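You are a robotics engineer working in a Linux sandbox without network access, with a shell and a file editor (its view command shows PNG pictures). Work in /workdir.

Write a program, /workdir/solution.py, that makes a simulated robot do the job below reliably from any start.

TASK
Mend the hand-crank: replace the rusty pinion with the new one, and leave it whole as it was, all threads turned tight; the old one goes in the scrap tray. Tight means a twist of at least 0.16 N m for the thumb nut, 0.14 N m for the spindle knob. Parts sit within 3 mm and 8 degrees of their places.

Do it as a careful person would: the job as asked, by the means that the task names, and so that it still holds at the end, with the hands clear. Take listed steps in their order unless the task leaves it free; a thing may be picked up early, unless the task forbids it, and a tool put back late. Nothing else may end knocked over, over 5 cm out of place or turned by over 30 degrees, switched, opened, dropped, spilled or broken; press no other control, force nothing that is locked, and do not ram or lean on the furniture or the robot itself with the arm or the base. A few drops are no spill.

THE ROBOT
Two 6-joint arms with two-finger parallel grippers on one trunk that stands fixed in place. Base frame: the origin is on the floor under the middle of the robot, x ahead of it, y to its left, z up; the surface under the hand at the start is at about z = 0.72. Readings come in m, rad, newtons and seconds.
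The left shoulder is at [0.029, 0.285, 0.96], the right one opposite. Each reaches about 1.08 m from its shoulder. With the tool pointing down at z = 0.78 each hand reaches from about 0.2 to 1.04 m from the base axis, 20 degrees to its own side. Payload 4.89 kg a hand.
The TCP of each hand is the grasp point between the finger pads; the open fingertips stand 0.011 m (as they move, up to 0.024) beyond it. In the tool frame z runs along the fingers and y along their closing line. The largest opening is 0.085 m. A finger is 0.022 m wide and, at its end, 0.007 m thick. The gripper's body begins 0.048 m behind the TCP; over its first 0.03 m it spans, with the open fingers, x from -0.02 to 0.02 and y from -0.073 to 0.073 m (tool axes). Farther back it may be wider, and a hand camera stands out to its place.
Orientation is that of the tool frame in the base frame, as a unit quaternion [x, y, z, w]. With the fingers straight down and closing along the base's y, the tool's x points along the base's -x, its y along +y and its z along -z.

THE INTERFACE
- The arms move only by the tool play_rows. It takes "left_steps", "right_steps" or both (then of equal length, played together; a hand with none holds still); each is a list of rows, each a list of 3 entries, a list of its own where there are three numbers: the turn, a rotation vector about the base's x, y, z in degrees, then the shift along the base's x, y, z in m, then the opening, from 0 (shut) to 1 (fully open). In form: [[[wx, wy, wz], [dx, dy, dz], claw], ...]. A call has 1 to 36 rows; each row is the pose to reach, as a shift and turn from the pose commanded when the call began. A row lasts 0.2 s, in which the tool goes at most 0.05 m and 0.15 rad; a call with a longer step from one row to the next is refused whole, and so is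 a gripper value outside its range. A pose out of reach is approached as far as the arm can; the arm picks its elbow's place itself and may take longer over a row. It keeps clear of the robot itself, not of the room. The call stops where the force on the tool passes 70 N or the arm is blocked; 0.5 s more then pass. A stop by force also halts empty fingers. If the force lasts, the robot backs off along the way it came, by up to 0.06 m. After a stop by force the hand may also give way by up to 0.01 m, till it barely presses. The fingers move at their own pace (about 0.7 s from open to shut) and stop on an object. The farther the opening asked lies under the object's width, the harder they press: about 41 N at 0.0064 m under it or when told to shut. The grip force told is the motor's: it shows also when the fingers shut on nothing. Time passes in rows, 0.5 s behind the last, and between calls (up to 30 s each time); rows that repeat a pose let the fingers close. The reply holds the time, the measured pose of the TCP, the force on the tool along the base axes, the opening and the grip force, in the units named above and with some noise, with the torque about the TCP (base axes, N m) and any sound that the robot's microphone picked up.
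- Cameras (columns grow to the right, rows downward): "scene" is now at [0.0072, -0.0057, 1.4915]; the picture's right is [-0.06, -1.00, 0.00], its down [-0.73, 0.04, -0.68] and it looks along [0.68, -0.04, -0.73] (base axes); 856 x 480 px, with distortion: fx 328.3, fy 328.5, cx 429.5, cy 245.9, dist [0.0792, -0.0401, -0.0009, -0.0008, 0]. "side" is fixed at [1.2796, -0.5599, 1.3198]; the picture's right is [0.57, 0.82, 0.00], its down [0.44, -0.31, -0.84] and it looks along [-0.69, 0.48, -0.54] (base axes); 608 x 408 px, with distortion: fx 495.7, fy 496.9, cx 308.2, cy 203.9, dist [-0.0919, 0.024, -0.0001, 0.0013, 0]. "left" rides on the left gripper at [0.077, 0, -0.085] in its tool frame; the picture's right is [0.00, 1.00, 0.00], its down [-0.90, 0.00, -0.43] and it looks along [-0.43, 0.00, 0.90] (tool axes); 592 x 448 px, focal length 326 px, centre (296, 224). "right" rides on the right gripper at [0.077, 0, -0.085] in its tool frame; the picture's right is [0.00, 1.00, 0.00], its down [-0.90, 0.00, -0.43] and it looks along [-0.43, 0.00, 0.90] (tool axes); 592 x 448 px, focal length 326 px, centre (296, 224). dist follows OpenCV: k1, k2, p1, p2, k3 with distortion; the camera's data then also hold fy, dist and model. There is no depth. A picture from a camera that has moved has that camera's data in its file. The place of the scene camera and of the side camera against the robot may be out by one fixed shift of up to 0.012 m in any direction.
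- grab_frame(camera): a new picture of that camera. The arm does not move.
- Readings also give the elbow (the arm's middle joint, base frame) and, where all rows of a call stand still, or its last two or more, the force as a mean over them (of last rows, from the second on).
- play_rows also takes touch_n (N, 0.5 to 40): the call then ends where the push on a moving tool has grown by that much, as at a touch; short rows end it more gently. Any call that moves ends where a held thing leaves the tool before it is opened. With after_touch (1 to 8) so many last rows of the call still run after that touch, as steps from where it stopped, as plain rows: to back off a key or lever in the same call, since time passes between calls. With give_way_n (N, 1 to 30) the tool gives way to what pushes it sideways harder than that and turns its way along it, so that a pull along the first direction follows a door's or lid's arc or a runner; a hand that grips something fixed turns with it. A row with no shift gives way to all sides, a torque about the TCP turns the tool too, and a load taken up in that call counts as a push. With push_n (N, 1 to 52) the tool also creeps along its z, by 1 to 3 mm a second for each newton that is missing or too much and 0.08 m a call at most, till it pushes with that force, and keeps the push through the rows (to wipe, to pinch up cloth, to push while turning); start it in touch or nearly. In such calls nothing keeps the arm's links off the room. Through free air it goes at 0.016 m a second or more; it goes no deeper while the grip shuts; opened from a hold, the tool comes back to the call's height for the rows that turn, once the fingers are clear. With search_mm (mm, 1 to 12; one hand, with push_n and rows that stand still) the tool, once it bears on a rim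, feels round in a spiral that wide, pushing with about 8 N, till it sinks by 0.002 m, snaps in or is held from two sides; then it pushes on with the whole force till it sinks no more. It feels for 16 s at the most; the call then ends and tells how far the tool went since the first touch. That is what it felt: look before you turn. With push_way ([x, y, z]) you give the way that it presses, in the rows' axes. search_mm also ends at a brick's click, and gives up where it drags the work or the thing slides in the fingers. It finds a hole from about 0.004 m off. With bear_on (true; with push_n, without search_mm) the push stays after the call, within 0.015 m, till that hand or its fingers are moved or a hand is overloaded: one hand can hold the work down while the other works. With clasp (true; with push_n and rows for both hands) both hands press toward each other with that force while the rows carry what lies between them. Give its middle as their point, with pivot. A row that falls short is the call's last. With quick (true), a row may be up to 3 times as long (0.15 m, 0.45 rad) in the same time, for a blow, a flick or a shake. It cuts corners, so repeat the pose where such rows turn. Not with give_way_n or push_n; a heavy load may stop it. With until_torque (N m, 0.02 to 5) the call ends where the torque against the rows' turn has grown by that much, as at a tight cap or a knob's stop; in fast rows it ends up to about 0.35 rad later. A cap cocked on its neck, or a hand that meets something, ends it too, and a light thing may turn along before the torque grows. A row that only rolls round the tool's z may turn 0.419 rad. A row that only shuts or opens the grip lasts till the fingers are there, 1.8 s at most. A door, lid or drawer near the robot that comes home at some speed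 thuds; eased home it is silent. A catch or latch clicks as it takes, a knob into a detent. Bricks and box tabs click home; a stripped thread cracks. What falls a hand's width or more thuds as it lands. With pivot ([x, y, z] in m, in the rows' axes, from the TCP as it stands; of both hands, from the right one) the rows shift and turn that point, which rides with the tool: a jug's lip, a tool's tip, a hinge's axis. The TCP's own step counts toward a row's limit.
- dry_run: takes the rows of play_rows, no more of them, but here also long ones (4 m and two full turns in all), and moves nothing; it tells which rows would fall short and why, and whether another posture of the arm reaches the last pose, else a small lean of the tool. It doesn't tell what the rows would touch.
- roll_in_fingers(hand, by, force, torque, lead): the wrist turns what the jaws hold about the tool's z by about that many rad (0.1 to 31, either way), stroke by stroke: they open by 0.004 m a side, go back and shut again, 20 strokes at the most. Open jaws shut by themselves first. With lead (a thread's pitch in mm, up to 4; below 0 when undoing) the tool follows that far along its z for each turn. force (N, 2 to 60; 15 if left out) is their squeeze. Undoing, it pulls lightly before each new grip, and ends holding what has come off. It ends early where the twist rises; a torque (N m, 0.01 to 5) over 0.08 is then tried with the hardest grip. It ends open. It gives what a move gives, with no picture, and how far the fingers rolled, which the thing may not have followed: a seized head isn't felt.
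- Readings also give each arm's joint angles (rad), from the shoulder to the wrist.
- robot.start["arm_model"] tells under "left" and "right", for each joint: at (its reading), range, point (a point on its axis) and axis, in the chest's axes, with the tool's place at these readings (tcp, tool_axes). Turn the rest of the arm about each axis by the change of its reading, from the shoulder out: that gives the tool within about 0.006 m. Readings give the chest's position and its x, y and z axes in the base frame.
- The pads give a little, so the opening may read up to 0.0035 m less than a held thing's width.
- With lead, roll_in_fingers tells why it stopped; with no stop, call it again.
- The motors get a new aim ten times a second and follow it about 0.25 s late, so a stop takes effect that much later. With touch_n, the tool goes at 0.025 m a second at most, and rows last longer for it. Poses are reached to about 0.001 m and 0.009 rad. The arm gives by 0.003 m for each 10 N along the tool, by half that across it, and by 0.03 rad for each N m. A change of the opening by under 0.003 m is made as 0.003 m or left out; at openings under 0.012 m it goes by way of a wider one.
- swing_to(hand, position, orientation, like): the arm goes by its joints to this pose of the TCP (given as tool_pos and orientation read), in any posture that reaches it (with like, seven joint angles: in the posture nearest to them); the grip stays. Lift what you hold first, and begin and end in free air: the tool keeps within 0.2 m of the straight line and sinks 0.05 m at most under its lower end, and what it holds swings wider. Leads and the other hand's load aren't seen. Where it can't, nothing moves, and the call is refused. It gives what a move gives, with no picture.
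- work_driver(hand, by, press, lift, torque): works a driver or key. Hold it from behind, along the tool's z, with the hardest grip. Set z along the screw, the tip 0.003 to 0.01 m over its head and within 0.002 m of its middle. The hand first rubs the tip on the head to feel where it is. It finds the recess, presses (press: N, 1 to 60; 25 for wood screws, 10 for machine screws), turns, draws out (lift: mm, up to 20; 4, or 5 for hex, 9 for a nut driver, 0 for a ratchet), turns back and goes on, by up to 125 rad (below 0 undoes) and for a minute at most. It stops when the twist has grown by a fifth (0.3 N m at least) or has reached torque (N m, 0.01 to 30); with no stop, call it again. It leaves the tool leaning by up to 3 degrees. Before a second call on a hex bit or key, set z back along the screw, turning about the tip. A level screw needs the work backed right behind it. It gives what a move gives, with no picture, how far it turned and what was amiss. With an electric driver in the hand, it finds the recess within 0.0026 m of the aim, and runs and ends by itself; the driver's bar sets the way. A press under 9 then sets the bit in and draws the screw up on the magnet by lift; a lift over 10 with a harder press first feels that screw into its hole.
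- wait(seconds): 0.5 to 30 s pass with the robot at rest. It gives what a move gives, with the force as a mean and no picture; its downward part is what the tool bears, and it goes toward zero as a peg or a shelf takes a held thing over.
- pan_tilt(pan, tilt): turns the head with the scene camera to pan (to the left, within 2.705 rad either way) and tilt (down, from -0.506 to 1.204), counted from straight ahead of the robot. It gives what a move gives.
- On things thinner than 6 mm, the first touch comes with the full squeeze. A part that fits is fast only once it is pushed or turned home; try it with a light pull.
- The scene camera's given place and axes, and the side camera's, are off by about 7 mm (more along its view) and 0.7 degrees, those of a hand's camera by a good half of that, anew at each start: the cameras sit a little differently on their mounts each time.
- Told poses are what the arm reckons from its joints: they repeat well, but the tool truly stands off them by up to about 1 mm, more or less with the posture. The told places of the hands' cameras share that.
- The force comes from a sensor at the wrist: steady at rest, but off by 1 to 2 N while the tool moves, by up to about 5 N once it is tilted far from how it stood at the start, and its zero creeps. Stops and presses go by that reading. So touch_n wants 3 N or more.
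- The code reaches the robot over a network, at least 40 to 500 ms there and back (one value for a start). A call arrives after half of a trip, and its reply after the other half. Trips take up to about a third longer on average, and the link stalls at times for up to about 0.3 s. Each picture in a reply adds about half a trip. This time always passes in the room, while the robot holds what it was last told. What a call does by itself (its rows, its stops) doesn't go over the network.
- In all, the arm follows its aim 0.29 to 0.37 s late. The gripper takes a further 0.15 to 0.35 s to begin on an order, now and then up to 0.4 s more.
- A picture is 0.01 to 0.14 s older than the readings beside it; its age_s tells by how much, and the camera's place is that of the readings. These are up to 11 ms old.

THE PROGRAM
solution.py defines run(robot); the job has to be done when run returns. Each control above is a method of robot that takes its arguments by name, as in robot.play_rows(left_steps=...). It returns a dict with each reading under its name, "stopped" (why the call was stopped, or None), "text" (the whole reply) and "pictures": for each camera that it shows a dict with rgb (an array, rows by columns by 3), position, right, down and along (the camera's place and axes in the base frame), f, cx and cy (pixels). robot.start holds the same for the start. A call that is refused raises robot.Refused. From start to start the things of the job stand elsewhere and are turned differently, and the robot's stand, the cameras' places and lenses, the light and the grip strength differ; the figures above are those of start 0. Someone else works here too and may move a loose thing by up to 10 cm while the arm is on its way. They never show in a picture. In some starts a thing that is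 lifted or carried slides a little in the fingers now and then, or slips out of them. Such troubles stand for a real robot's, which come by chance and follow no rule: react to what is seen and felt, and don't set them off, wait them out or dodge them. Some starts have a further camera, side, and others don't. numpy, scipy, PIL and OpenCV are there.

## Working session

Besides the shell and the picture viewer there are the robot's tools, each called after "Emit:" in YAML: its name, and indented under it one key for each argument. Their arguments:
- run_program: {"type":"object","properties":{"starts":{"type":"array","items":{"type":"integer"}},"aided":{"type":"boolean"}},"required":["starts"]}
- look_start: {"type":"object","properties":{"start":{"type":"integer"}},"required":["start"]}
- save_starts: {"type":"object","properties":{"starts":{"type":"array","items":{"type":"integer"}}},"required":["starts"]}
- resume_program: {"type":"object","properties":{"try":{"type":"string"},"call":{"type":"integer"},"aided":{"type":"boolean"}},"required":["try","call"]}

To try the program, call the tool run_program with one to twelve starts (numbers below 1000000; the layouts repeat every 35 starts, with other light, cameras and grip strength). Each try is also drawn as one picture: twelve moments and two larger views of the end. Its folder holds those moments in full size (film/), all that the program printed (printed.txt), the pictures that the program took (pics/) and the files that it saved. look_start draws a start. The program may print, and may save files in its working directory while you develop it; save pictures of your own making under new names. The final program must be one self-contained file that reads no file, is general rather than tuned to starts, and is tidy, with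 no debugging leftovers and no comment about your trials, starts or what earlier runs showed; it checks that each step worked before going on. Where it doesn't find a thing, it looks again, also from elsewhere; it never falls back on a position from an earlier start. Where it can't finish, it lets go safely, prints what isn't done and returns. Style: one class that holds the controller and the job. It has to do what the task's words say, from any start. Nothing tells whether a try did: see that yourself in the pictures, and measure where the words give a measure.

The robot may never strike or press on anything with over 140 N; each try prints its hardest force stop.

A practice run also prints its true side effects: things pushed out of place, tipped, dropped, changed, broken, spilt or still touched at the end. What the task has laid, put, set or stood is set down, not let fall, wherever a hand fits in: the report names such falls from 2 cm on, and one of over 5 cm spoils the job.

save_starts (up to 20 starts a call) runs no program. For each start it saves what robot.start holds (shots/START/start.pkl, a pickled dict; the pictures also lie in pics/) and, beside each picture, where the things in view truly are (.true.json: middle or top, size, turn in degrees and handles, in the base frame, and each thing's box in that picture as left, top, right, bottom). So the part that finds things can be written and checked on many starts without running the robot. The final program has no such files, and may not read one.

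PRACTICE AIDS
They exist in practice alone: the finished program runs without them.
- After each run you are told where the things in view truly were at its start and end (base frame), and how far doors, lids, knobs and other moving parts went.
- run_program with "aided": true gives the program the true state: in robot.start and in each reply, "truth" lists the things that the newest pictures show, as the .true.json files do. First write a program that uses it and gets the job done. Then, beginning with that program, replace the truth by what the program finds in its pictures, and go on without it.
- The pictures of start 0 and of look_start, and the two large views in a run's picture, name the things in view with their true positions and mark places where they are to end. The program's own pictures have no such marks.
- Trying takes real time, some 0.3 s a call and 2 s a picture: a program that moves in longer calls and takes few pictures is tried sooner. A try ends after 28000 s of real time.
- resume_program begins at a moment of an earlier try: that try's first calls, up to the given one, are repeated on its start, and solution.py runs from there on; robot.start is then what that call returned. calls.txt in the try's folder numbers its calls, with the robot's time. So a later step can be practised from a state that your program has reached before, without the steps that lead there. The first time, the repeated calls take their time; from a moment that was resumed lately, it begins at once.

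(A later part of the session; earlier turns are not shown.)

```bash
cd /workdir && ls && wc -l src/*.py && cat src/a_geom.py src/a_see.py
```

```text
__pycache__
build.sh
data
dev
dump.py
keep.sh
last.sh
m0.png
m1.png
m2.png
m3.png
mont.py
pics
runs
shots
sl.sh
solution.py
src
start0
truth.py
  147 src/a_geom.py
  173 src/a_see.py
   59 src/b_parts.py
   59 src/b_shapes.py
  212 src/c_move.py
  266 src/d_look.py
  380 src/e_job.py
 1296 total
"""Mend the hand-crank: take it apart, swap the rusty pinion for the new one, build it up again."""
from itertools import product
from types import SimpleNamespace

import cv2
import numpy as np
from numpy.linalg import inv, norm
from scipy import ndimage
from scipy.optimize import least_squares
from scipy.spatial import ConvexHull, KDTree
from scipy.spatial.transform import Rotation

MM = 0.001
UP = np.array([0.0, 0.0, 1.0])


# ---- Poses: 4 x 4 matrices, lengths in metres, angles in degrees ----

def shift(x=0.0, y=0.0, z=0.0):
    pose = np.eye(4)
    pose[:3, 3] = x, y, z
    return pose


def turn(x=0.0, y=0.0, z=0.0):
    pose = np.eye(4)
    pose[:3, :3] = cv2.Rodrigues(np.radians([x, y, z]))[0]
    return pose


def apply(pose, points):
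    return np.asarray(points) @ pose[:3, :3].T + pose[:3, 3]


def turn_of(pose):
    return Rotation.from_matrix(pose[:3, :3]).as_rotvec(degrees=True)


def yaw_of(pose):
    return np.degrees(np.arctan2(pose[1, 0] - pose[0, 1], pose[0, 0] + pose[1, 1]))


def tilt_of(pose):
    return np.degrees(np.arccos(np.clip(pose[2, 2], -1, 1)))


def wrap(angle, period=360):
    return (angle + period / 2) % period - period / 2


def lean(towards, angle):
    """The turn that tips the vertical by angle towards a heading."""
    return turn(z=towards) @ turn(y=angle) @ turn(z=-towards)


def lattice(reach, step, heights=(0.0,)):
    """Offsets that fill a disc, at each of the heights."""
    line = np.arange(-round(reach / step), round(reach / step) + 1) * step
    points = np.stack(np.meshgrid(line, line, heights), -1).reshape(-1, 3)
    return points[norm(points[:, :2], axis=1) <= reach + step / 2]


# ---- Shapes: the edges a camera can see and the convex solids that hide them ----
# Outlines run anticlockwise and are given in mm. Each edge sample holds its place, its
# direction, the normal of its face and, on a curved wall, the normal of the next face.

def circle(radius, x=0.0, y=0.0, corners=32):
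    angles = np.arange(corners) * 2 * np.pi / corners
    return np.c_[np.cos(angles), np.sin(angles)] * radius + (x, y)


def box(x0, x1, y0, y1):
    return np.array([(x0, y0), (x1, y0), (x1, y1), (x0, y1)], float)


def hull(*outlines):
    points = np.vstack(outlines)
    return points[ConvexHull(points).vertices]


def around(outline, count):
    return [outline @ turn(z=360 * i / count)[:2, :2].T for i in range(count)]


def tooth(*profile):
    """A gear tooth along x from its (radius, half width) pairs."""
    flank = np.array(profile, float)
    return np.vstack([flank * (1, -1), flank[::-1]])


def rim(outline, z, facing=1, step=1.5):
    """The border of a flat face."""
    sides = np.roll(outline, -1, 0) - outline
    lengths = norm(sides, axis=1)
    ends = np.cumsum(lengths)
    count = round(ends[-1] / step)
    way = (np.arange(count) + 0.5) * ends[-1] / count
    side = np.searchsorted(ends, way)
    edges = np.zeros((count, 4, 3))
    edges[:, 1, :2] = sides[side] / lengths[side, None]
    edges[:, 0, :2] = (outline[side] + edges[:, 1, :2] * (way - ends[side] + lengths[side])[:, None]) * MM
    edges[:, 0, 2], edges[:, 2, 2] = z * MM, facing
    return edges, []


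def wall_normals(outline):
    sides = np.roll(outline, -1, 0) - outline
    return np.c_[sides[:, 1], -sides[:, 0], np.zeros(len(sides))] / norm(sides, axis=1)[:, None]


def solid(outline, low, high):
    """A convex prism that only hides what lies behind it, as planes with the inside below zero."""
    normals = wall_normals(outline)
    walls = np.c_[normals, -np.sum(normals[:, :2] * outline, 1) * MM]
    return np.zeros((0, 4, 3)), [np.vstack([walls, (0, 0, 1, -high * MM), (0, 0, -1, low * MM)])]


def prism(outline, low, high, step=1.5):
    """A convex prism with both of its rims and the contour of its wall."""
    normals = wall_normals(outline)
    wall = [[(*corner * MM, z * MM), UP, normals[i], normals[i - 1]]
            for i, corner in enumerate(outline) for z in np.arange(low + step, high - step / 2, step)]
    return join(solid(outline, low, high), rim(outline, high, 1, step), rim(outline, low, -1, step),
                (np.reshape(wall, (-1, 4, 3)), []))


def join(*shapes):
    return np.concatenate([edges for edges, _ in shapes]), [planes for _, solids in shapes for planes in solids]


def moved(pose, shape):
    edges = shape[0] @ pose[:3, :3].T
    edges[:, 0] += pose[:3, 3]
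    return edges, [planes @ inv(pose) for planes in shape[1]]


def hidden(points, eye, solids, margin):
    """Which points have one of the solids, grown by the margin, between them and the eye."""
    covered = np.zeros(len(points), bool)
    for planes in solids:
        outside = points @ planes[:, :3].T + planes[:, 3] - margin
        rate = (eye - points) @ planes[:, :3].T + 1e-12
        crossing = -outside / rate
        enters = np.where(rate < 0, crossing, 0).max(1, initial=0)
        covered |= enters < np.where(rate > 0, crossing, 1).min(1, initial=1)
    return covered


# ---- Matching shapes to pictures ----
# A play says how far a fit may move a pose along and about each of its own axes (mm, degrees).

FLAT = (5, 5, 0, 0, 0, 5)
FREE = (5, 5, 5, 15, 15, 10)


def make_view(shot, mount, screens):
    """A picture made ready for matching; screens are the solids that stand in front of the room."""
    rgb, focal, centre = shot['rgb'], shot['f'], np.array([shot['cx'], shot['cy']])
    if 'dist' in shot:
        lens, ideal = (np.array([[focal, 0, centre[0]], [0, fy, centre[1]], [0, 0, 1]]) for fy in (shot['fy'], focal))
        rgb = cv2.undistort(rgb, lens, np.asarray(shot['dist']), None, ideal)
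    camera = shift(*shot['position'])
    camera[:3, :3] = Rotation.from_matrix(np.c_[shot['right'], shot['down'], shot['along']]).as_matrix()
    lab = cv2.GaussianBlur(cv2.cvtColor(rgb.astype(np.float32) / 255, cv2.COLOR_RGB2Lab), (0, 0), 0.6)
    across, down = (cv2.Scharr(lab, -1, *axis) / 32 for axis in ((1, 0), (0, 1)))
    grain = np.dstack([(across ** 2 - down ** 2).sum(2), (2 * across * down).sum(2)])
    grain /= (across ** 2 + down ** 2).sum(2, keepdims=True) + 2
    return SimpleNamespace(rgb=rgb, lab=lab, grain=grain, focal=focal, centre=centre,
                           camera=camera @ mount, screens=screens)


def sample(image, pixels):
    pixels = np.atleast_3d(pixels.T).T.astype(np.float32)
    return cv2.remap(image, pixels[..., 0], pixels[..., 1], cv2.INTER_LINEAR)


def project(view, points):
    """Pixels of points in the base frame, and which of them the picture shows."""
    seen = apply(inv(view.camera), points)
    pixels = view.centre + view.focal * seen[:, :2] / np.maximum(seen[:, 2:], MM)
    inside = (pixels > 3).all(1) & (pixels < np.array(view.lab.shape[1::-1]) - 4).all(1)
    return pixels, inside & ~hidden(points, view.camera[:3, 3], view.screens, 1.5 * MM)


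def cast(view, pixels, height):
    """Where the rays through pixels meet a level plane."""
    rays = np.c_[(pixels - view.centre) / view.focal, np.ones(len(pixels))] @ view.camera[:3, :3].T
    return view.camera[:3, 3] + rays * (height - view.camera[2, 3]) / np.minimum(rays[:, 2:], -0.01)


def cast_all(view, height):
    rows, columns = view.lab.shape[:2]
    return cast(view, np.mgrid[:columns, :rows].T.reshape(-1, 2), height).reshape(rows, columns, 3)


def facing_edges(view, shape, pose, most=None):
    """The edges of a shape that it does not hide itself, in the base frame, with their weights."""
    edges, solids = shape
    eye = apply(inv(pose), view.camera[:3, 3])
    face, next_face = (np.sum(edges[:, i] * (eye - edges[:, 0]), 1) for i in (2, 3))
    kept = np.flatnonzero(face * next_face <= 0)
    kept = kept[::len(kept) // most + 1] if most else kept
    kept = kept[~hidden(edges[kept, 0], eye, solids, -0.15 * MM)]
    weights = np.where((face > 0) & (next_face == 0), 1, 0.3)
    return apply(pose, edges[kept, 0]), edges[kept, 1] @ pose[:3, :3].T, weights[kept]


def edge_pixels(view, points, directions):
    """Edge samples as the camera has them: place, pixel and the unit normal in the picture."""
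    seen = apply(inv(view.camera), points)
    directions = directions @ view.camera[:3, :3]
    flat = seen[..., :2] / np.maximum(seen[..., 2:], MM)
    normals = (directions[:, :2] - flat * directions[:, 2:])[..., ::-1] * (-1, 1)
    return seen, view.centre + view.focal * flat, normals / (norm(normals, axis=-1, keepdims=True) + 1e-9)


def agreement(grain, pixels, normals):
    """1 where the picture has an edge with this normal, -1 where one crosses it, 0 where it has none."""
    found = sample(grain, pixels)
    across, down = normals[..., 0], normals[..., 1]
    return found[..., 0] * (across ** 2 - down ** 2) + found[..., 1] * 2 * across * down


def match(views, shape, pose, share):
    """How well the views bear out a shape at a pose, of which this share must show: 0 by chance, 1 at best."""
    total = shown = whole = 0
    for view in views:
        points, directions, weights = facing_edges(view, shape, pose)
        whole += weights.sum()
        weights = weights * project(view, points)[1]
        shown += weights.sum()
        total += agreement(view.grain, *edge_pixels(view, points, directions)[1:])[0] @ weights
    return total / max(shown, share * whole)


def scan(views, shape, poses, offsets, step):
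    """Each pose at its best offset, the likeliest first."""
    middle = offsets.mean(0)
    blurs = [0.4 * step * view.focal / norm(poses[0][:3, 3] + middle - view.camera[:3, 3]) for view in views]
    grains = [cv2.GaussianBlur(view.grain, (0, 0), blur) for view, blur in zip(views, blurs)]
    found = []
    for pose in poses:
        scores = 0
        for view, grain in zip(views, grains):
            points, directions, weights = facing_edges(view, shape, shift(*middle) @ pose, 160)
            places = points + (offsets - middle)[:, None]
            scores += agreement(grain, *edge_pixels(view, places, directions)[1:]) @ weights / weights.sum()
        found.append((scores.max(), shift(*offsets[scores.argmax()]) @ pose))
    return [pose for _, pose in sorted(found, key=lambda entry: -entry[0])]


def nearest_edges(view, pixels, normals, reach):
    """How far along each normal the picture has its edge (pixels), and how sure that edge is."""
    steps = np.arange(-reach - 1.5, reach + 1.6, 0.5)
    lines = pixels[:, None] + normals[:, None] * steps[:, None]
    aside = normals[:, None, ::-1] * (0.8, -0.8)
    colour = sum(sample(view.lab, lines + k * aside) for k in (-1, 0, 1)) / 3
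    change = norm(colour[:, 4:] + colour[:, 3:-1] - colour[:, 1:-3] - colour[:, :-4], axis=2) / 3
    steps, around_peak = steps[3:-3], np.stack([change[:, :-2], change[:, 1:-1], change[:, 2:]])
    before, peak, after = around_peak
    appeal = ((peak >= before) & (peak > after)) * peak / (peak + 6) * np.exp(-(steps / reach) ** 2)
    best = appeal.argmax(1)
    before, peak, after = around_peak[:, np.arange(len(best)), best]
    fine = 0.25 * np.clip((after - before) / (2 * peak - before - after + 1e-6), -1, 1)
    return steps[best] + fine, (appeal.max(1) > 0) * peak ** 2 / (peak ** 2 + 9)


def fit(views, shape, pose, play, reaches=(4, 3, 3, 2, 2), camera_play=(0,) * 6):
    """Draw a shape onto the edges in the views; with camera_play the views' camera is moved too."""
    scale = np.r_[play, camera_play] * np.tile(np.repeat([MM, np.pi / 180], 3), 2)
    gone = np.zeros(12)
    for reach in reaches:
        stiffness, pull = np.eye(12), -gone
        for view in views:
            points, directions, weights = facing_edges(view, shape, pose)
            seen, pixels, normals = edge_pixels(view, points, directions)
            miss, sure = nearest_edges(view, pixels, normals, reach)
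            weights = weights * project(view, points)[1] * sure / (1 + (miss / (0.45 * reach)) ** 2)
            depth = np.maximum(seen[:, 2:], MM)
            slope = view.focal / depth * np.c_[normals, -np.sum(normals * seen[:, :2] / depth, 1)]
            own = slope @ view.camera[:3, :3].T @ pose[:3, :3]
            rows = np.c_[own, np.cross(apply(inv(pose), points), own), -slope, -np.cross(seen, slope)] * scale
            stiffness += rows.T @ (rows * weights[:, None])
            pull = pull + rows.T @ (weights * miss)
        change = np.linalg.solve(stiffness, pull)
        gone += change
        thing, camera = (shift(*part[:3]) @ turn(*np.degrees(part[3:])) for part in np.split(change * scale, 2))
        pose = pose @ thing
        for view in views:
            view.camera = view.camera @ camera
    return pose


def locate(views, shape, poses, offsets, step, play, share=0.3):
    """The best fit that can be had from any of the poses at any of the offsets, and its match."""
    nudge = np.degrees(step / 2 / norm(shape[0][:, 0, :2], axis=1).max()) * (play[5] > 0)
    found = []
    for pose in scan(views, shape, poses, offsets, step)[:6]:
        near = [pose @ turn(z=angle) for angle in {-nudge, 0, nudge}]
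        pose = fit(views, shape, scan(views, shape, near, lattice(step, step / 4), step / 3)[0], play)
        found.append((pose, match(views, shape, pose, share)))
    return max(found, key=lambda entry: entry[1])


def greenness(lab):
    return -lab[..., 1] / (lab[..., 0] + 16)



def blobs(mask):
    """The middles of a mask's patches that are thick enough to be a part, the most clear-cut first."""
    mask = cv2.morphologyEx(mask.astype(np.uint8), cv2.MORPH_CLOSE, np.ones((3, 3)))
    depth = cv2.GaussianBlur(cv2.distanceTransform(np.pad(mask[1:-1, 1:-1], 1), cv2.DIST_L2, 5), (0, 0), 1.5)
    peaks = np.argwhere((depth > 3.8) & (depth == ndimage.maximum_filter(depth, 21)))[:, ::-1]
    found = []
    for x, y in peaks:
        ring = sample(depth, circle(1.5 * depth[y, x] + 6, x, y))[0] / depth[y, x]
        ridge = np.minimum(ring, np.roll(ring, len(ring) // 2)).max()
        found += [(ridge, x, y)] * int(ridge < 0.65)
    return np.reshape(sorted(found), (-1, 3))[:, 1:]
```

```bash
cd /workdir && cat src/b_shapes.py src/b_parts.py src/c_move.py
```

```text
def fingers(gap):
    """The two fingers in the hand's frame: origin at the TCP, z up the tool, closing along y."""
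    inner, tip = gap / 2 / MM, -tip_length(gap) / MM
    finger = join(solid(box(-11, 11, inner, inner + 8), tip, tip + 38),
                  solid(box(-10, 10, inner, inner + 15), tip + 8, tip + 45),
                  solid(box(-19, 19, inner * 0.8, inner + 45), tip + 38, 70))
    return join(finger, moved(turn(z=180), finger))


def tip_length(gap):
    """How far the fingertips stand beyond the TCP."""
    return np.interp(gap, [0.028, 0.042, 0.060, 0.078, 0.085], [0.0240, 0.0222, 0.0189, 0.0136, 0.0108])


def fingertips(gap):
    return np.array([(x, y * (gap / 2 + 0.008), -tip_length(gap)) for x in (-0.011, 0.011) for y in (-1, 1)])


def open_round(width):
    """The opening with which the fingers go round a part."""
    return min(width + 0.018, WIDE_OPEN)


def peg(radius, x, low, high):
    return join(solid(circle(radius, x), low, high), rim(circle(radius, x), high))


# ---- The things of the job: each frame lies in the thing's underside, on its bore if it has one ----

SPINDLE, PIN, STUD = -13, 35, 71
BOARD_SIZE = np.array([0.350, 0.145])
BOARD = join(rim(box(-350, 350, -145, 145), 0, step=10), rim(box(-342, 342, -137, 137), 0, step=10))
LEAFLET_SHEET = shift(z=-0.007) @ turn(x=60)
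LEAFLET = moved(LEAFLET_SHEET, rim(box(-210, 210, 0, 306), 0, step=10))
TRAY = join(rim(box(-55, 55, -42.5, 42.5), 22, step=3), rim(box(-52, 52, -39.5, 39.5), 22, step=6),
            rim(box(-55, 55, -42.5, 42.5), 0, step=3), solid(box(-55, 55, -42.5, 42.5), 0, 4),
            *[solid(wall, 0, 22) for wall in around(box(52, 55, -42.5, 42.5), 2) + around(box(-55, 55, 39.5, 42.5), 2)])
PLATE = join(prism(box(-92.7, 92.7, -59.7, 59.7), 0, 10, 2),
             rim(hull(circle(46, SPINDLE), circle(20, 36)), 15.2, step=3),
             peg(2.9, SPINDLE, 10, 84), peg(2.8, PIN, 10, 38.4),
             *[join(solid(circle(6, x), 10, 42), peg(2.1, x, 42, 55)) for x in (-STUD, STUD)])
GEAR = join(rim(np.vstack(around(tooth((33, 1.9), (35.7, 1.6), (37.8, 0.8)), 36)), 10),
            solid(circle(35), 0, 10), peg(10, 0, 10, 41.5), peg(6.9, 0, 41.5, 58))
PINION_TEETH = around(tooth((8.4, 1.45), (11.6, 1.45), (13.8, 0.65)), 12)
PINION = join(prism(circle(8.2), 0, 23, 1), rim(circle(4.3), 22.7, step=1), rim(circle(4.3), 0, -1, 1),
              rim(np.vstack(PINION_TEETH), 10, step=1), rim(np.vstack(PINION_TEETH), 0, -1, 1),
              *[solid(outline, 0, 10) for outline in PINION_TEETH])
COVER = join(prism(hull(circle(43.5), circle(19, PIN - SPINDLE)), 0, 28.8, 3),
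             *[rim(petal, 29, step=2) for petal in around(circle(np.array([5.5, 2.65]), 26.5), 14)],
             *[rim(circle(radius), 29, step=4) for radius in (10.5, 14.6, 16.3, 36.6, 38.4)],
             *[peg(9.5, x - SPINDLE, 25, 28) for x in (-STUD, STUD)],
             solid(box(-STUD - SPINDLE, STUD - SPINDLE, -7.5, 7.5), 25, 28.5))
ARM = join(prism(circle(15.1), 0, 7.6), prism(circle(13.1), 7, 16.2), rim(circle(7.7), 16.2),
           prism(hull(circle(8.8), circle(6.8, 0, 67)), 0, 6.9), prism(circle(8.5, 0, 66), 26, 42, 3),
           solid(circle(7, 0, 66), 7, 26))
KNOB = join(prism(circle(13.3), 0, 9.8, 1), peg(10.8, 0, 9.8, 14.7), rim(circle(4), 0, -1, 1))
NUT = join(prism(circle(11.15), 0, 11.9, 1), rim(circle(3.6), 11.9, step=1), rim(circle(3.6), 0, -1, 1))


def part(shape, seat, entry, grip, width, sides, waist=None, pitch=0.0, hue=None):
    """seat: pose on the plate; entry: how far over the seat it meets its pin; grip: the hand's pose on it;
    width: between the fingers; sides: ways round to hold it; waist: middle and width of a round place to
    take it by when it has fallen over (mm); pitch: of its thread (mm); hue: its colour's angles in the Lab plane."""
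    points = shape[0][:, 0]
    return SimpleNamespace(shape=shape, seat=seat, entry=entry, grip=grip, width=width, sides=sides, waist=waist,
                           pitch=pitch, hue=hue, points=points, middle=(points.min(0) + points.max(0)) / 2,
                           keyed=not pitch)


def pinion(hue):
    return part(PINION, shift(PIN * MM, 0, 0.016) @ turn(z=15), 0.023, shift(z=0.037) @ turn(z=22.5),
                0.0165, 8, (0, 0, 5, 27), hue=hue)


def nut(x):
    return part(NUT, shift(x * MM, 0, 0.0448), 0.009, shift(z=0.026), 0.023, 8, (0, 0, 6, 23), 1.0, BRASS)


def ways_to_lie(piece):
    """The turns a part can come to rest in: upright, fallen over, and leaning on something."""
    yaws = range(0, 360, 10)
    spins = yaws if piece.sides == 1 else (0, 10, 20) if piece.keyed else (0,)
    return ([turn(z=spin) for spin in spins],
            [turn(z=yaw) @ turn(y=tip) @ turn(z=spin) for yaw in yaws for tip in (90, 110, 180)
             for spin in ((-7, 187) if piece.sides == 1 else (0,))],
            [lean(towards, tip) @ turn(z=spin) for tip, apart in ((15, 60), (30, 30), (48, 30))
             for towards in range(0, 360, apart) for spin in spins])


BRASS, RUST = (62, 115), (20, 62)
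PARTS = {
    'knob': part(KNOB, shift(SPINDLE * MM, 0, 0.0745), 0.0075, shift(z=0.026), 0.0285, 8, (0, 0, 5, 28), 1.25),
    'crank arm': part(ARM, shift(SPINDLE * MM, 0, 0.058), 0.026, shift(0, 0.033, 0.025) @ turn(z=90), 0.017, 1,
                      (0, 66, 34, 17)),
    'rear nut': nut(-STUD),
    'front nut': nut(STUD),
    'cover': part(COVER, shift(SPINDLE * MM, 0, 0.016), 0.042, shift(0.029, 0, 0.019), 0.078, 1),
    'rusty pinion': pinion(RUST),
    'new pinion': pinion(BRASS),
}
SHAPES = {'plate': PLATE, 'gear': GEAR, 'tray': TRAY, **{name: PARTS[name].shape for name in PARTS}}
OVER_THE_PINION = ('knob', 'crank arm', 'rear nut', 'front nut', 'cover')
TIGHT, BREAK_LOOSE = 0.3, 0.5   # N m
SURE, CERTAIN = 0.38, 0.55      # matches that count as seen, and that end a search

# ---- The robot ----

OUTWARD = {'left': 1, 'right': -1}
ARM_LENGTH, WRIST, WRIST_BACK, WRIST_ASIDE = 0.817, 0.242, 0.100, 0.134
CAMERA = np.array([-0.077, 0.0, 0.085])
WIDE_OPEN = 0.085
PARK = np.array([0.45, 0.48, 1.12])
TABLE_HEIGHT, BOARD_HEIGHT = 0.72, 0.007
HOVER = 0.045
TURN_STEP = 0.5
TRIES = 6


class CrankMender:
    """Sees the crank and its parts, moves one arm among them and does the repair.

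    A step that goes wrong raises RuntimeError and is begun again from what can then be seen."""

    def __init__(self, robot):
        self.robot = robot
        self.state = robot.start
        self.side = 'right'
        chest = np.array(robot.start['chest position'])
        self.shoulder = {side: chest + robot.start['arm_model'][side]['point'][0] for side in OUTWARD}
        self.opening = {side: WIDE_OPEN for side in OUTWARD}
        self.mount = {}         # how each camera truly sits, against its told place
        self.board = shift(z=TABLE_HEIGHT + BOARD_HEIGHT)
        self.surroundings = np.zeros((0, 3))
        self.lookout = {}       # where the crank and the tray were last seen from
        self.before = None      # the board as it looked before the current step
        self.at = {}            # loose things, in the base frame
        self.mounted = {}       # parts on the crank, in the plate's frame
        self.lost = {}          # parts that have to be found again, and where they last were
        self.held = None
        self.in_hand = np.eye(4)
        self.refuge = None      # a free spot for the part that the current step handles
        self.failed = []        # hand poses that did not work out

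    # ---- What is known ----

    def reading(self, name):
        return self.state[f'{self.side}_{name}']

    @property
    def hand(self):
        """The working hand's pose, with z up the tool and the camera on the -x side."""
        pose = shift(*self.reading('tool_pos'))
        pose[:3, :3] = Rotation.from_quat(self.reading('orientation')).as_matrix()
        return pose @ turn(y=180)

    @property
    def felt(self):
        return self.board[2, 3]

    def pose_of(self, name):
        if name == self.held:
            return self.hand @ self.in_hand
        return self.at['plate'] @ self.mounted[name] if name in self.mounted else self.at[name]

    def forget(self, name):
        for places in (self.at, self.mounted, self.lost):
            places.pop(name, None)
        self.held = None if self.held == name else self.held

    def note(self, name, pose):
        """Count a part as lying at a pose: on the crank if that is on its pin, else loose."""
        self.forget(name)
        on_plate = inv(self.at['plate']) @ pose
        off = inv(PARTS[name].seat) @ on_plate
        if norm(off[:2, 3]) < 0.004 and off[2, 3] > -0.004 and tilt_of(off) < 25:
            self.mounted[name] = on_plate
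        else:
            self.at[name] = pose

    def lose(self, name, why):
        place = apply(self.pose_of(name), PARTS[name].middle)
        self.forget(name)
        self.lost[name] = place
        raise RuntimeError(f'the {name} {why}')

    def things(self, *without):
        """All known things that are not in the hand, as one shape in the base frame."""
        return join(moved(self.board, BOARD), *[moved(self.pose_of(name), SHAPES[name])
                                                for name in (*self.at, *self.mounted) if name not in without])

    def crank(self):
        return join(PLATE, *[moved(seat, SHAPES[name]) for name, seat in self.mounted.items()])

    def on_crank(self, name):
        """The shape of one piece of the crank, with the other pieces in its way."""
        others = self.things(name, *(set(self.at) - {'plate'}))
        return SHAPES[name][0], SHAPES[name][1] + moved(inv(self.pose_of(name)), others)[1]

    # ---- Choosing poses ----

    def posture(self, hand, side=None):
        """The arm's heading, its wrist's roll, its spare reach and the middles of its outer links."""
        side = side or self.side
        wrist = apply(hand, WRIST * UP)
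        way = wrist - self.shoulder[side]
        heading = np.arctan2(way[1], way[0]) + OUTWARD[side] * np.arcsin(WRIST_ASIDE / max(norm(way[:2]), 0.2))
        left = np.array([-np.sin(heading), np.cos(heading), 0])
        link = np.cross(left, hand[:3, 2])
        knuckle = wrist - WRIST_BACK * link / norm(link)
        cuff = knuckle + OUTWARD[side] * WRIST_ASIDE * left
        back = self.shoulder[side] - cuff
        links = [wrist, knuckle, (knuckle + cuff) / 2, cuff + OUTWARD[side] * 0.02 * left,
                 cuff + 0.1 * back, cuff + 0.2 * back]
        return SimpleNamespace(heading=np.degrees(heading), spare=ARM_LENGTH - norm(back), links=np.array(links),
                               roll=np.degrees(np.arctan2(-link @ hand[:3, 1], link @ hand[:3, 0])))

    def strain(self, hand, gap, obstacles):
        """0 for a pose that suits the arm, more as room or reach get short, infinite where they fail."""
        arm = self.posture(hand)
        spare = min(arm.spare, self.posture(shift(z=HOVER) @ hand).spare)
        if spare < 0.006 or abs(arm.roll) > 165:
            return np.inf
        tip = -tip_length(gap)
        finger = np.array([(-0.006, 0.004, 0.005, 0.005), (0.006, 0.004, 0.005, 0.005), (0, 0.006, 0.022, 0.011),
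                           (0, 0.012, 0.055, 0.020)]) + (0, gap / 2, tip, 0)
        balls = np.vstack([finger, finger * (1, -1, 1, 1), (0, 0, 0.088, 0.04), (0, 0, 0.16, 0.045), (*CAMERA, 0.03)])
        middles = np.vstack([apply(hand, balls[:, :3]), arm.links])
        radii = np.r_[balls[:, 3], [0.055] * len(arm.links)]
        over_table = np.where(radii > 0.015, middles[:, 2] - self.felt, 1)
        room = np.min(np.minimum(obstacles.query(middles)[0], over_table) - radii)
        if room < 0:
            return np.inf
        tried = sum(norm(hand[:3, 3] - other[:3, 3]) < 0.02 and norm(turn_of(hand @ inv(other))) < 20
                    for other in self.failed)
        return 0.3 * (arm.roll / 180) ** 2 + max(1 - spare / 0.025, 0) + max(1 - room / 0.012, 0) + tried

    def choose(self, options, gap, *without):
        """Of (cost, hand pose) options, the pose whose cost and strain add up to the least."""
        obstacles = KDTree(np.vstack([self.things(*without)[0][len(BOARD[0]):, 0], self.surroundings, -UP]))
        least, best = np.inf, None
        for cost, hand in sorted(options, key=lambda option: option[0]):
            if cost >= least:
                break
            total = cost + self.strain(hand, gap, obstacles)
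            if total < least:
                least, best = total, hand
        if best is None:
            raise RuntimeError('the hand has no room or reach there')
        return best

    # ---- Moving ----

    def call(self, control, **arguments):
        """Use a control and tell why it stopped, if it did."""
        self.state = getattr(self.robot, control)(**arguments)
        stopped = self.state['stopped'] or ''
        if self.held and ('left the tool' in stopped or self.reading('finger_gap') < 0.006):
            self.lose(self.held, 'has slipped out of the fingers')
        return stopped

    def play(self, rows, **options):
        claw = min(self.opening[self.side] / WIDE_OPEN, 1)
        steps = [[list(map(float, spin)), list(map(float, way)), float(claw)] for spin, way in rows]
        return self.call('play_rows', **{f'{self.side}_steps': steps}, **options)

    def set_gap(self, gap):
        self.opening[self.side] = gap
        self.play([(np.zeros(3), np.zeros(3))])

    def glide(self, goal, step=0.045, rest=0, **options):
        """Move straight to a pose, by whole steps of the arm's, turning the wrist the way that stays in range."""
        while True:
            start = self.hand
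            first, last = (self.posture(pose).heading for pose in (start, goal))
            swing = last + wrap(yaw_of(goal) - last) - first - wrap(yaw_of(start) - first)
            tip = np.round(turn_of(turn(z=-swing) @ goal @ inv(start)) / TURN_STEP) * TURN_STEP
            swing, way = round(swing / TURN_STEP) * TURN_STEP, np.round((goal - start)[:3, 3] / MM) * MM
            count = int(max(norm(way) / step, (abs(swing) + norm(tip)) / 8)) + 1
            shares = np.arange(1, count + 1) / count
            shares = shares[shares * abs(swing) < 160][:32]
            rows = [(turn_of(turn(z=share * swing) @ turn(*share * tip)), share * way) for share in shares]
            stopped = self.play(rows + rows[-1:] * rest, **options)
            if stopped and not options:
                raise RuntimeError(f'the arm was stopped: {stopped}')
            if stopped or shares[-1] == 1:
                return stopped

    def settle(self, goal):
        """Come to rest and take out what error is left."""
        self.call('wait', seconds=0.5)
        self.glide(goal, 0.004, rest=2)

    def feel(self, goal, step=0.0012, beyond=0.0):
        """Go down to a pose until something is touched; tell how far above the pose that was."""
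        short = np.inf
        for force in (4, 6, 7, 8):
            stopped = self.glide(shift(z=-beyond) @ goal, step, touch_n=force)
            before, short = short, self.hand[2, 3] - goal[2, 3]
            if not stopped or short < 0.0015 or before - short < MM:
                break
            self.glide(shift(z=0.003) @ self.hand)
        return short

    def load(self):
        """The points of the fingertips and of the held part, in the hand's frame."""
        tips = fingertips(self.reading('finger_gap'))
        return np.vstack([tips, apply(self.in_hand, PARTS[self.held].points)]) if self.held else tips

    def travel(self, goal):
        """Rise clear of what lies on the way, cross over and come down to a pose in free air."""
        start, load = self.hand, self.load()
        points = self.things()[0][:, 0]
        path = KDTree(np.linspace(start[:2, 3], goal[:2, 3], 40))
        below = points[path.query(points[:, :2])[0] < norm(load[:, :2], axis=1).max() + 0.025, 2]
        lowest = min((load @ pose[2, :3]).min() for pose in (start, goal))
        height = below.max(initial=self.felt + 0.018) + 0.012 - lowest
        stages = [shift(z=max(height - pose[2, 3], 0)) @ pose for pose in (start, goal)] + [goal]
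        for before, stage in zip([start] + stages, stages):
            if not np.allclose(before, stage):
                self.glide(stage, 0.015 if self.held else 0.045)

    def rise(self, height=HOVER):
        self.glide(shift(z=height) @ self.hand, 0.008)

    def park(self):
        """Take the arm up and out to its own side."""
        self.glide(shift(z=max(PARK[2] - self.hand[2, 3], 0)) @ self.hand)
        self.glide(shift(*PARK * (1, OUTWARD[self.side], 1)))
```

```bash
cd /workdir && cat src/d_look.py
```

```text
    # ---- Looking ----

    def picture(self, camera=None):
        camera = camera or self.side
        self.call('wait', seconds=0.8)
        shot = self.robot.grab_frame(camera=camera)['pictures'][camera]
        screens = moved(self.hand, fingers(self.reading('finger_gap')))[1]
        return make_view(shot, self.mount.get(camera, np.eye(4)), screens)

    def look_round(self, point, ways, slant):
        """Pictures of a point from those of the (turn, lean, distance) ways that the arm can manage."""
        self.opening[self.side] = WIDE_OPEN
        heading, views = self.posture(shift(*point)).heading, []
        for yaw, tip, distance in ways:
            options = [(abs(aside) / 30 + back * 20 + higher * 20,
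                        shift(z=higher) @ shift(*point) @ turn(z=heading) @ shift(-back) @ turn(z=yaw + aside)
                        @ turn(y=-tip) @ shift(*apply(turn(y=-slant), distance * UP) - CAMERA))
                       for aside in (-20, 0, 20) for back in (0, 0.02, 0.04, 0.07, 0.1, 0.14) for higher in (0, 0.04)]
            try:
                hand = self.choose(options, WIDE_OPEN)
            except RuntimeError:
                continue
            self.travel(hand)
            views.append(self.picture())
        return views

    def find_board(self):
        """The felt board, as the head camera shows it."""
        for pan, tilt in ((0, 0.8), (0.4, 0.9), (-0.4, 0.9), (0, 1.1), (0, 0.5)):
            self.call('pan_tilt', pan=pan, tilt=tilt)
            view = self.picture('scene')
            ground = shift(0.8, 0, self.felt)
            cells = apply(ground, lattice(0.6, 0.01))
            pixels, shown = project(view, cells)
            green = greenness(sample(view.lab, pixels)[0]) * shown
            middles = cells[green > 0.5 * np.percentile(green, 95)] - ground[:3, 3]
            near_green = KDTree(middles).query(cells - ground[:3, 3], 250)[0][:, -1] < 0.15
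            if near_green.any():
                board, quality = locate([view], BOARD, [ground @ turn(z=yaw) for yaw in range(-135, 45, 3)],
                                        cells[near_green] - ground[:3, 3], 0.01, (9, 9, 9, 1, 1, 3))
                if quality > SURE:
                    self.board = shift(*board[:2, 3], self.felt) @ turn(z=yaw_of(board))
                    return
        raise RuntimeError('the felt board is nowhere to be seen')

    def overview(self, point):
        """A picture of the board's whole width from high up, as nearly abreast of a point as can be."""
        self.opening[self.side] = WIDE_OPEN
        along = apply(inv(self.board), point)[0]
        options = [(abs(x - along) * 10, self.board @ shift(x, -0.055, 0.33) @ turn(z=90))
                   for x in np.arange(-0.3, 0.31, 0.02)]
        self.travel(self.choose(options, WIDE_OPEN))
        return self.picture()

    def find_large(self, name, shape):
        """Look for the crank or the tray from above, from one place after another."""
        offsets = lattice(BOARD_SIZE[0], 0.01)
        offsets = offsets[np.abs(offsets[:, 1]) < BOARD_SIZE[1]] @ self.board[:3, :3].T
        poses = [self.board @ turn(z=yaw) for yaw in range(0, 360, 10)]
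        for along in (0, 0.15, -0.15, 0.3, -0.3):
            point = self.lookout.get(name, self.board[:3, 3]) + along * self.board[:3, 0]
            view = self.overview(point)
            pose, quality = locate([view], shape, poses, offsets, 0.01, FLAT)
            if quality > CERTAIN:
                self.at[name], self.lookout[name] = pose, point
                return view
        raise RuntimeError(f'the {name} is nowhere to be seen')

    def map_surroundings(self, view):
        """Note what the arm must stay off: the leaflet's slope behind the board and whatever lies beyond its ends."""
        stand = self.board @ shift(y=BOARD_SIZE[1] + 0.05)
        offsets = lattice(0.12, 0.008)
        offsets = offsets[np.abs(offsets[:, 1]) < 0.03] @ self.board[:3, :3].T
        leaflet, quality = locate([view], LEAFLET, [stand @ turn(z=yaw) for yaw in range(-18, 19, 3)], offsets,
                                  0.008, FLAT, 0.6)
        leaflet = leaflet if quality > SURE / 2 else stand
        slope = leaflet @ shift((inv(leaflet) @ stand)[0, 3]) @ LEAFLET_SHEET
        sheet = np.mgrid[-0.32:0.33:0.02, 0:0.33:0.02, 0.015:0.016].reshape(3, -1).T
        ends = np.mgrid[BOARD_SIZE[0] + 0.03:0.6:0.02, -0.2:0.21:0.02, 0.09:0.1].reshape(3, -1).T
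        self.surroundings = np.vstack([apply(slope, sheet), apply(self.board, ends), apply(self.board, ends * (-1, 1, 1))])

    def calibrate(self):
        """Find how the hand's camera truly sits, from pictures of the crank taken all round it."""
        crank, plate = self.crank(), self.at['plate']
        ways = ((150, 0, 0.23), (75, 0, 0.23), (40, 22, 0.23), (0, 0, 0.3), (-40, 22, 0.23), (-150, 0, 0.23),
                (-75, 0, 0.23))
        views = self.look_round(apply(plate, 0.023 * UP), ways, 15)
        sightings = [(view, *locate([view], crank, [plate], lattice(0.03, 0.003, (-0.01, 0, 0.01)), 0.003,
                                    (5, 5, 8, 1, 1, 3))) for view in views]
        sightings = [(view, inv(view.camera) @ pose) for view, pose, quality in sightings if quality > SURE]
        if len(sightings) < 5:
            raise RuntimeError('the crank is not where it was')
        points = crank[0][::40, 0]

        def changed(numbers):
            return shift(*numbers[:3] * MM) @ turn(*numbers[3:6]), plate @ shift(*numbers[6:9] * MM) @ turn(z=numbers[9])

        def misses(numbers):
            mount, pose = changed(numbers)
            return np.ravel([apply(inv(view.camera @ mount) @ pose, points) - apply(seen, points)
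                             for view, seen in sightings]) / MM

        solution = least_squares(misses, np.zeros(10))
        if np.std(solution.fun) > 0.8:
            raise RuntimeError('the pictures of the crank disagree')
        mount, plate = changed(solution.x)
        views = [view for view, _ in sightings]
        told = views[0].camera
        for view in views:
            view.camera = view.camera @ mount
        self.at['plate'] = fit(views, crank, plate, (5, 5, 3, 0, 0, 3), (3, 3, 2, 2, 2, 2), (5, 5, 5, 1, 1, 1))
        self.mount[self.side] = inv(told) @ views[0].camera
        self.board[2, 3] = self.at['plate'][2, 3]

    def past_load(self, view):
        """A view with the held part counted among what hides the room."""
        load = moved(self.pose_of(self.held), SHAPES[self.held])[1] if self.held else []
        return SimpleNamespace(**{**vars(view), 'screens': view.screens + load})

    def follow_crank(self, view):
        """Make sure of the plate's place from a close picture."""
        views = [self.past_load(view)]
        pose, quality = locate(views, self.crank(), [self.at['plate']], lattice(0.006, 0.002), 0.002, FLAT, 0.08)
        if quality < SURE:
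            raise RuntimeError('the crank is not where it was')
        self.at['plate'] = pose
        self.at['plate'] = fit(views, self.on_crank('plate'), pose, (1, 1, 0, 0, 0, 1), (2, 2, 2))

    def follow_mounted(self, views, name, play, turns=(0,), heights=(0.0,)):
        """Measure how a part sits on the crank; tell its match."""
        poses = [self.pose_of(name) @ turn(z=yaw) for yaw in turns]
        pose, quality = locate(views, self.on_crank(name), poses, lattice(0, 1, heights), 0.001, play)
        if quality > SURE:
            self.mounted[name] = inv(self.at['plate']) @ pose
        return quality

    def follow_loose(self, name):
        """Make sure of a loose part's place from a close picture."""
        piece, view = PARTS[name], self.picture()
        turns = (-10, 0, 10) if piece.keyed else (0,)
        pose, quality = locate([view], piece.shape, [self.at[name] @ turn(z=yaw) for yaw in turns],
                               lattice(0.0045, 0.0015), 0.0015, (3, 3, 0, 0, 0, 5 * piece.keyed))
        if quality < SURE:
            self.lose(name, 'is not where it was')
        self.at[name] = pose

    def has_colour(self, views, name, pose):
        """Whether what is seen at a pose has the colour of the part."""
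        piece = PARTS[name]
        if not piece.hue:
            return True
        points = apply(pose, (piece.points + piece.middle) / 2)
        light, red, yellow = np.vstack([sample(view.lab, project(view, points)[0])[0] for view in views]).mean(0)
        coloured = np.hypot(red, yellow) > 0.15 * (light + 16)
        return coloured and piece.hue[0] < np.degrees(np.arctan2(yellow, red)) < piece.hue[1]

    def off_board(self, points):
        """How far outside the board's outline points are; below zero within it."""
        return (np.abs(apply(inv(self.board), points)[..., :2]) - BOARD_SIZE).max(-1)

    def changes(self, view):
        """Where an overview differs from the one taken before the current step."""
        if self.before is None or not np.allclose(view.camera, self.before.camera, atol=0.015):
            return np.zeros(view.lab.shape[:2], bool)
        places = cast_all(view, self.felt + 0.03)
        pixels = project(self.before, places.reshape(-1, 3))[0].reshape(*places.shape[:2], 2)
        was, now = (cv2.GaussianBlur(lab, (0, 0), 2) for lab in (sample(self.before.lab, pixels), view.lab))
        return norm(now - was, axis=2) > 7

    def strange(self, view):
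        """Where a picture shows neither felt nor table."""
        light = view.lab[..., :1] + 16
        tone, off = np.dstack([np.log(light) / 0.5, view.lab[..., 1:] / light / 0.14]), self.off_board(cast_all(view, self.felt))
        felt, table = (norm(tone - np.median(tone[where], 0), axis=2) < 1 for where in (off < 0, abs(off - 0.025) < 0.02))
        return ~felt & ~(table & (off > -0.01))

    def clues(self, view):
        """Lines of sight to what has changed, or lies about unexplained: on each, where a part's middle may be."""
        eye, solids, lines = view.camera[:3, 3], self.things()[1], []
        for mask, anywhere in ((self.changes(view), True), (self.strange(view), False)):
            for pixel in blobs(mask)[:, None]:
                ray = np.vstack([cast(view, pixel, self.felt + height) for height in np.arange(-0.002, 0.13, 0.003)])
                lowest = hidden(ray, eye, solids, 0 if anywhere else 0.004).sum()
                line = ray[lowest:lowest + 6]
                if (len(line) and (anywhere or not lowest) and project(view, line)[1].all()
                        and self.off_board(line[0]) < (0.3 if anywhere else 0.11)
                        and norm((self.surroundings - line[0])[:, :2], axis=1).min() > 0.015):
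                    lines.append(line)
        return lines

    def inspect(self, name, line):
        """Look closely round a line of places for a part, however it lies; tell its pose and match."""
        piece = PARTS[name]
        small = piece.sides == 8
        reach, step, distance = (0.012, 0.002, 0.16) if small else (0.04, 0.004, 0.21)
        views = self.look_round(line.mean(0), [(yaw, 0, distance) for yaw in (100, 0, -100)], 26)
        for view in views:
            view.screens = view.screens + self.things()[1]
        offsets = (line[::1 if small else 2, None] + lattice(reach, step)).reshape(-1, 3)
        best = None, 0
        for turns in ways_to_lie(piece) if len(views) > 1 else ():
            pose, quality = locate(views, piece.shape, [lying @ shift(*-piece.middle) for lying in turns],
                                   offsets, step, FREE)
            if quality > best[1] and self.has_colour(views, name, pose):
                best = pose, quality
            if best[1] > CERTAIN and not small:
                break
        return best

    def find(self, name, view):
        """Find a lost part, beginning with an overview: wherever there is a clue, on its pin, or where it last was."""
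        piece, last = PARTS[name], self.lost[name]
        on_pin = apply(self.at['plate'] @ piece.seat, piece.middle + lattice(0, 1, np.linspace(0, piece.entry, 9)))
        below = lattice(0, 1, np.arange(0, 0.024, 0.003)) + (*last[:2], self.felt)
        best, visited = (None, SURE), [-UP]
        for along in (0, -0.2, 0.2):
            view = self.overview(last + along * self.board[:3, 0]) if along else view
            lines = sorted(self.clues(view), key=lambda line: norm((line[0] - last)[:2])
                           + (not self.has_colour([view], name, shift(*line.mean(0) - piece.middle))))
            for line in lines[:5] + [on_pin, below]:
                if best[1] < CERTAIN and norm(visited - line[0], axis=1).min() > 0.008:
                    visited.append(line[0])
                    best = max(best, self.inspect(name, line), key=lambda entry: entry[1])
            if best[0] is not None:
                return self.note(name, best[0])
        raise RuntimeError(f'the {name} is nowhere to be seen')

    def in_tray(self, view):
        """Whether something of a pinion's size covers the tray's red floor."""
        floor = np.mgrid[-0.048:0.049:0.002, -0.036:0.037:0.002, 0.016:0.017]
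        pixels, shown = project(view, apply(self.at['tray'], floor.reshape(3, -1).T))
        red = -greenness(sample(view.lab, pixels)[0])
        rusty = shown & (red > 0.1) & (red < 0.7 * np.median(red[shown]))
        return ndimage.uniform_filter(rusty.reshape(floor.shape[1:3]) * 1.0, 9, mode='constant').max() > 0.55

    def free_spot(self, name, view):
        """A pose for a part on free felt near the crank, with room kept for the larger parts."""
        cell = 0.005
        grid = np.mgrid[-BOARD_SIZE[0]:BOARD_SIZE[0]:cell, -BOARD_SIZE[1]:BOARD_SIZE[1]:cell, 0:1][..., 0]
        cells = apply(self.board, grid.reshape(3, -1).T)
        pixels, shown = project(view, cells)
        green = sample(ndimage.minimum_filter(cv2.GaussianBlur(greenness(view.lab), (0, 0), 1), 3), pixels)[0]
        free = shown & (green > 0.45 * np.percentile(green[shown], 70))
        if name in self.at and abs(self.at[name][2, 3] - self.felt) < 0.003:
            free |= hidden(cells, view.camera[:3, 3], moved(self.at[name], SHAPES[name])[1], 0.007)
        free &= ~hidden(cells, view.camera[:3, 3], self.things(name)[1], 0)
        spots = cells.reshape(*grid.shape[1:], 3)[::2, ::2].reshape(-1, 3)
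        waiting = [other for other in ('cover', 'crank arm') if other in self.mounted and 'new pinion' not in self.mounted]
        for other in waiting + [name]:
            piece = PARTS[other]
            gap = open_round(piece.width)
            room = ndimage.distance_transform_edt(np.pad(free.reshape(grid.shape[1:]), 1))[1:-1, 1:-1] * cell
            tips = apply(piece.grip, [(0, gap / 2 + 0.008, 0), (0, -gap / 2 - 0.008, 0)])
            outline = np.vstack([piece.shape[0][::12, 0], tips])
            options = []
            for yaw in yaw_of(self.board) + np.arange(0, 360, 30):
                places = apply(inv(self.board), spots[:, None] + apply(turn(z=yaw), outline))
                margin = ndimage.map_coordinates(room, ((places[..., :2] + BOARD_SIZE) / cell).T, order=1).min(0)
                cost = 3 * norm(spots - self.at['plate'][:3, 3], axis=1) + 3 * np.maximum(1 - margin / 0.032, 0)
                options += [(cost[i], shift(*spots[i]) @ turn(z=yaw) @ piece.grip) for i in np.flatnonzero(margin > 0.009)]
            spot = self.choose(options, gap, other) @ inv(piece.grip)
            if other == name:
                return spot
            taken = KDTree(apply(spot, outline)[:, :2])
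            free = free & (taken.query(cells[:, :2])[0] > 0.01)
```

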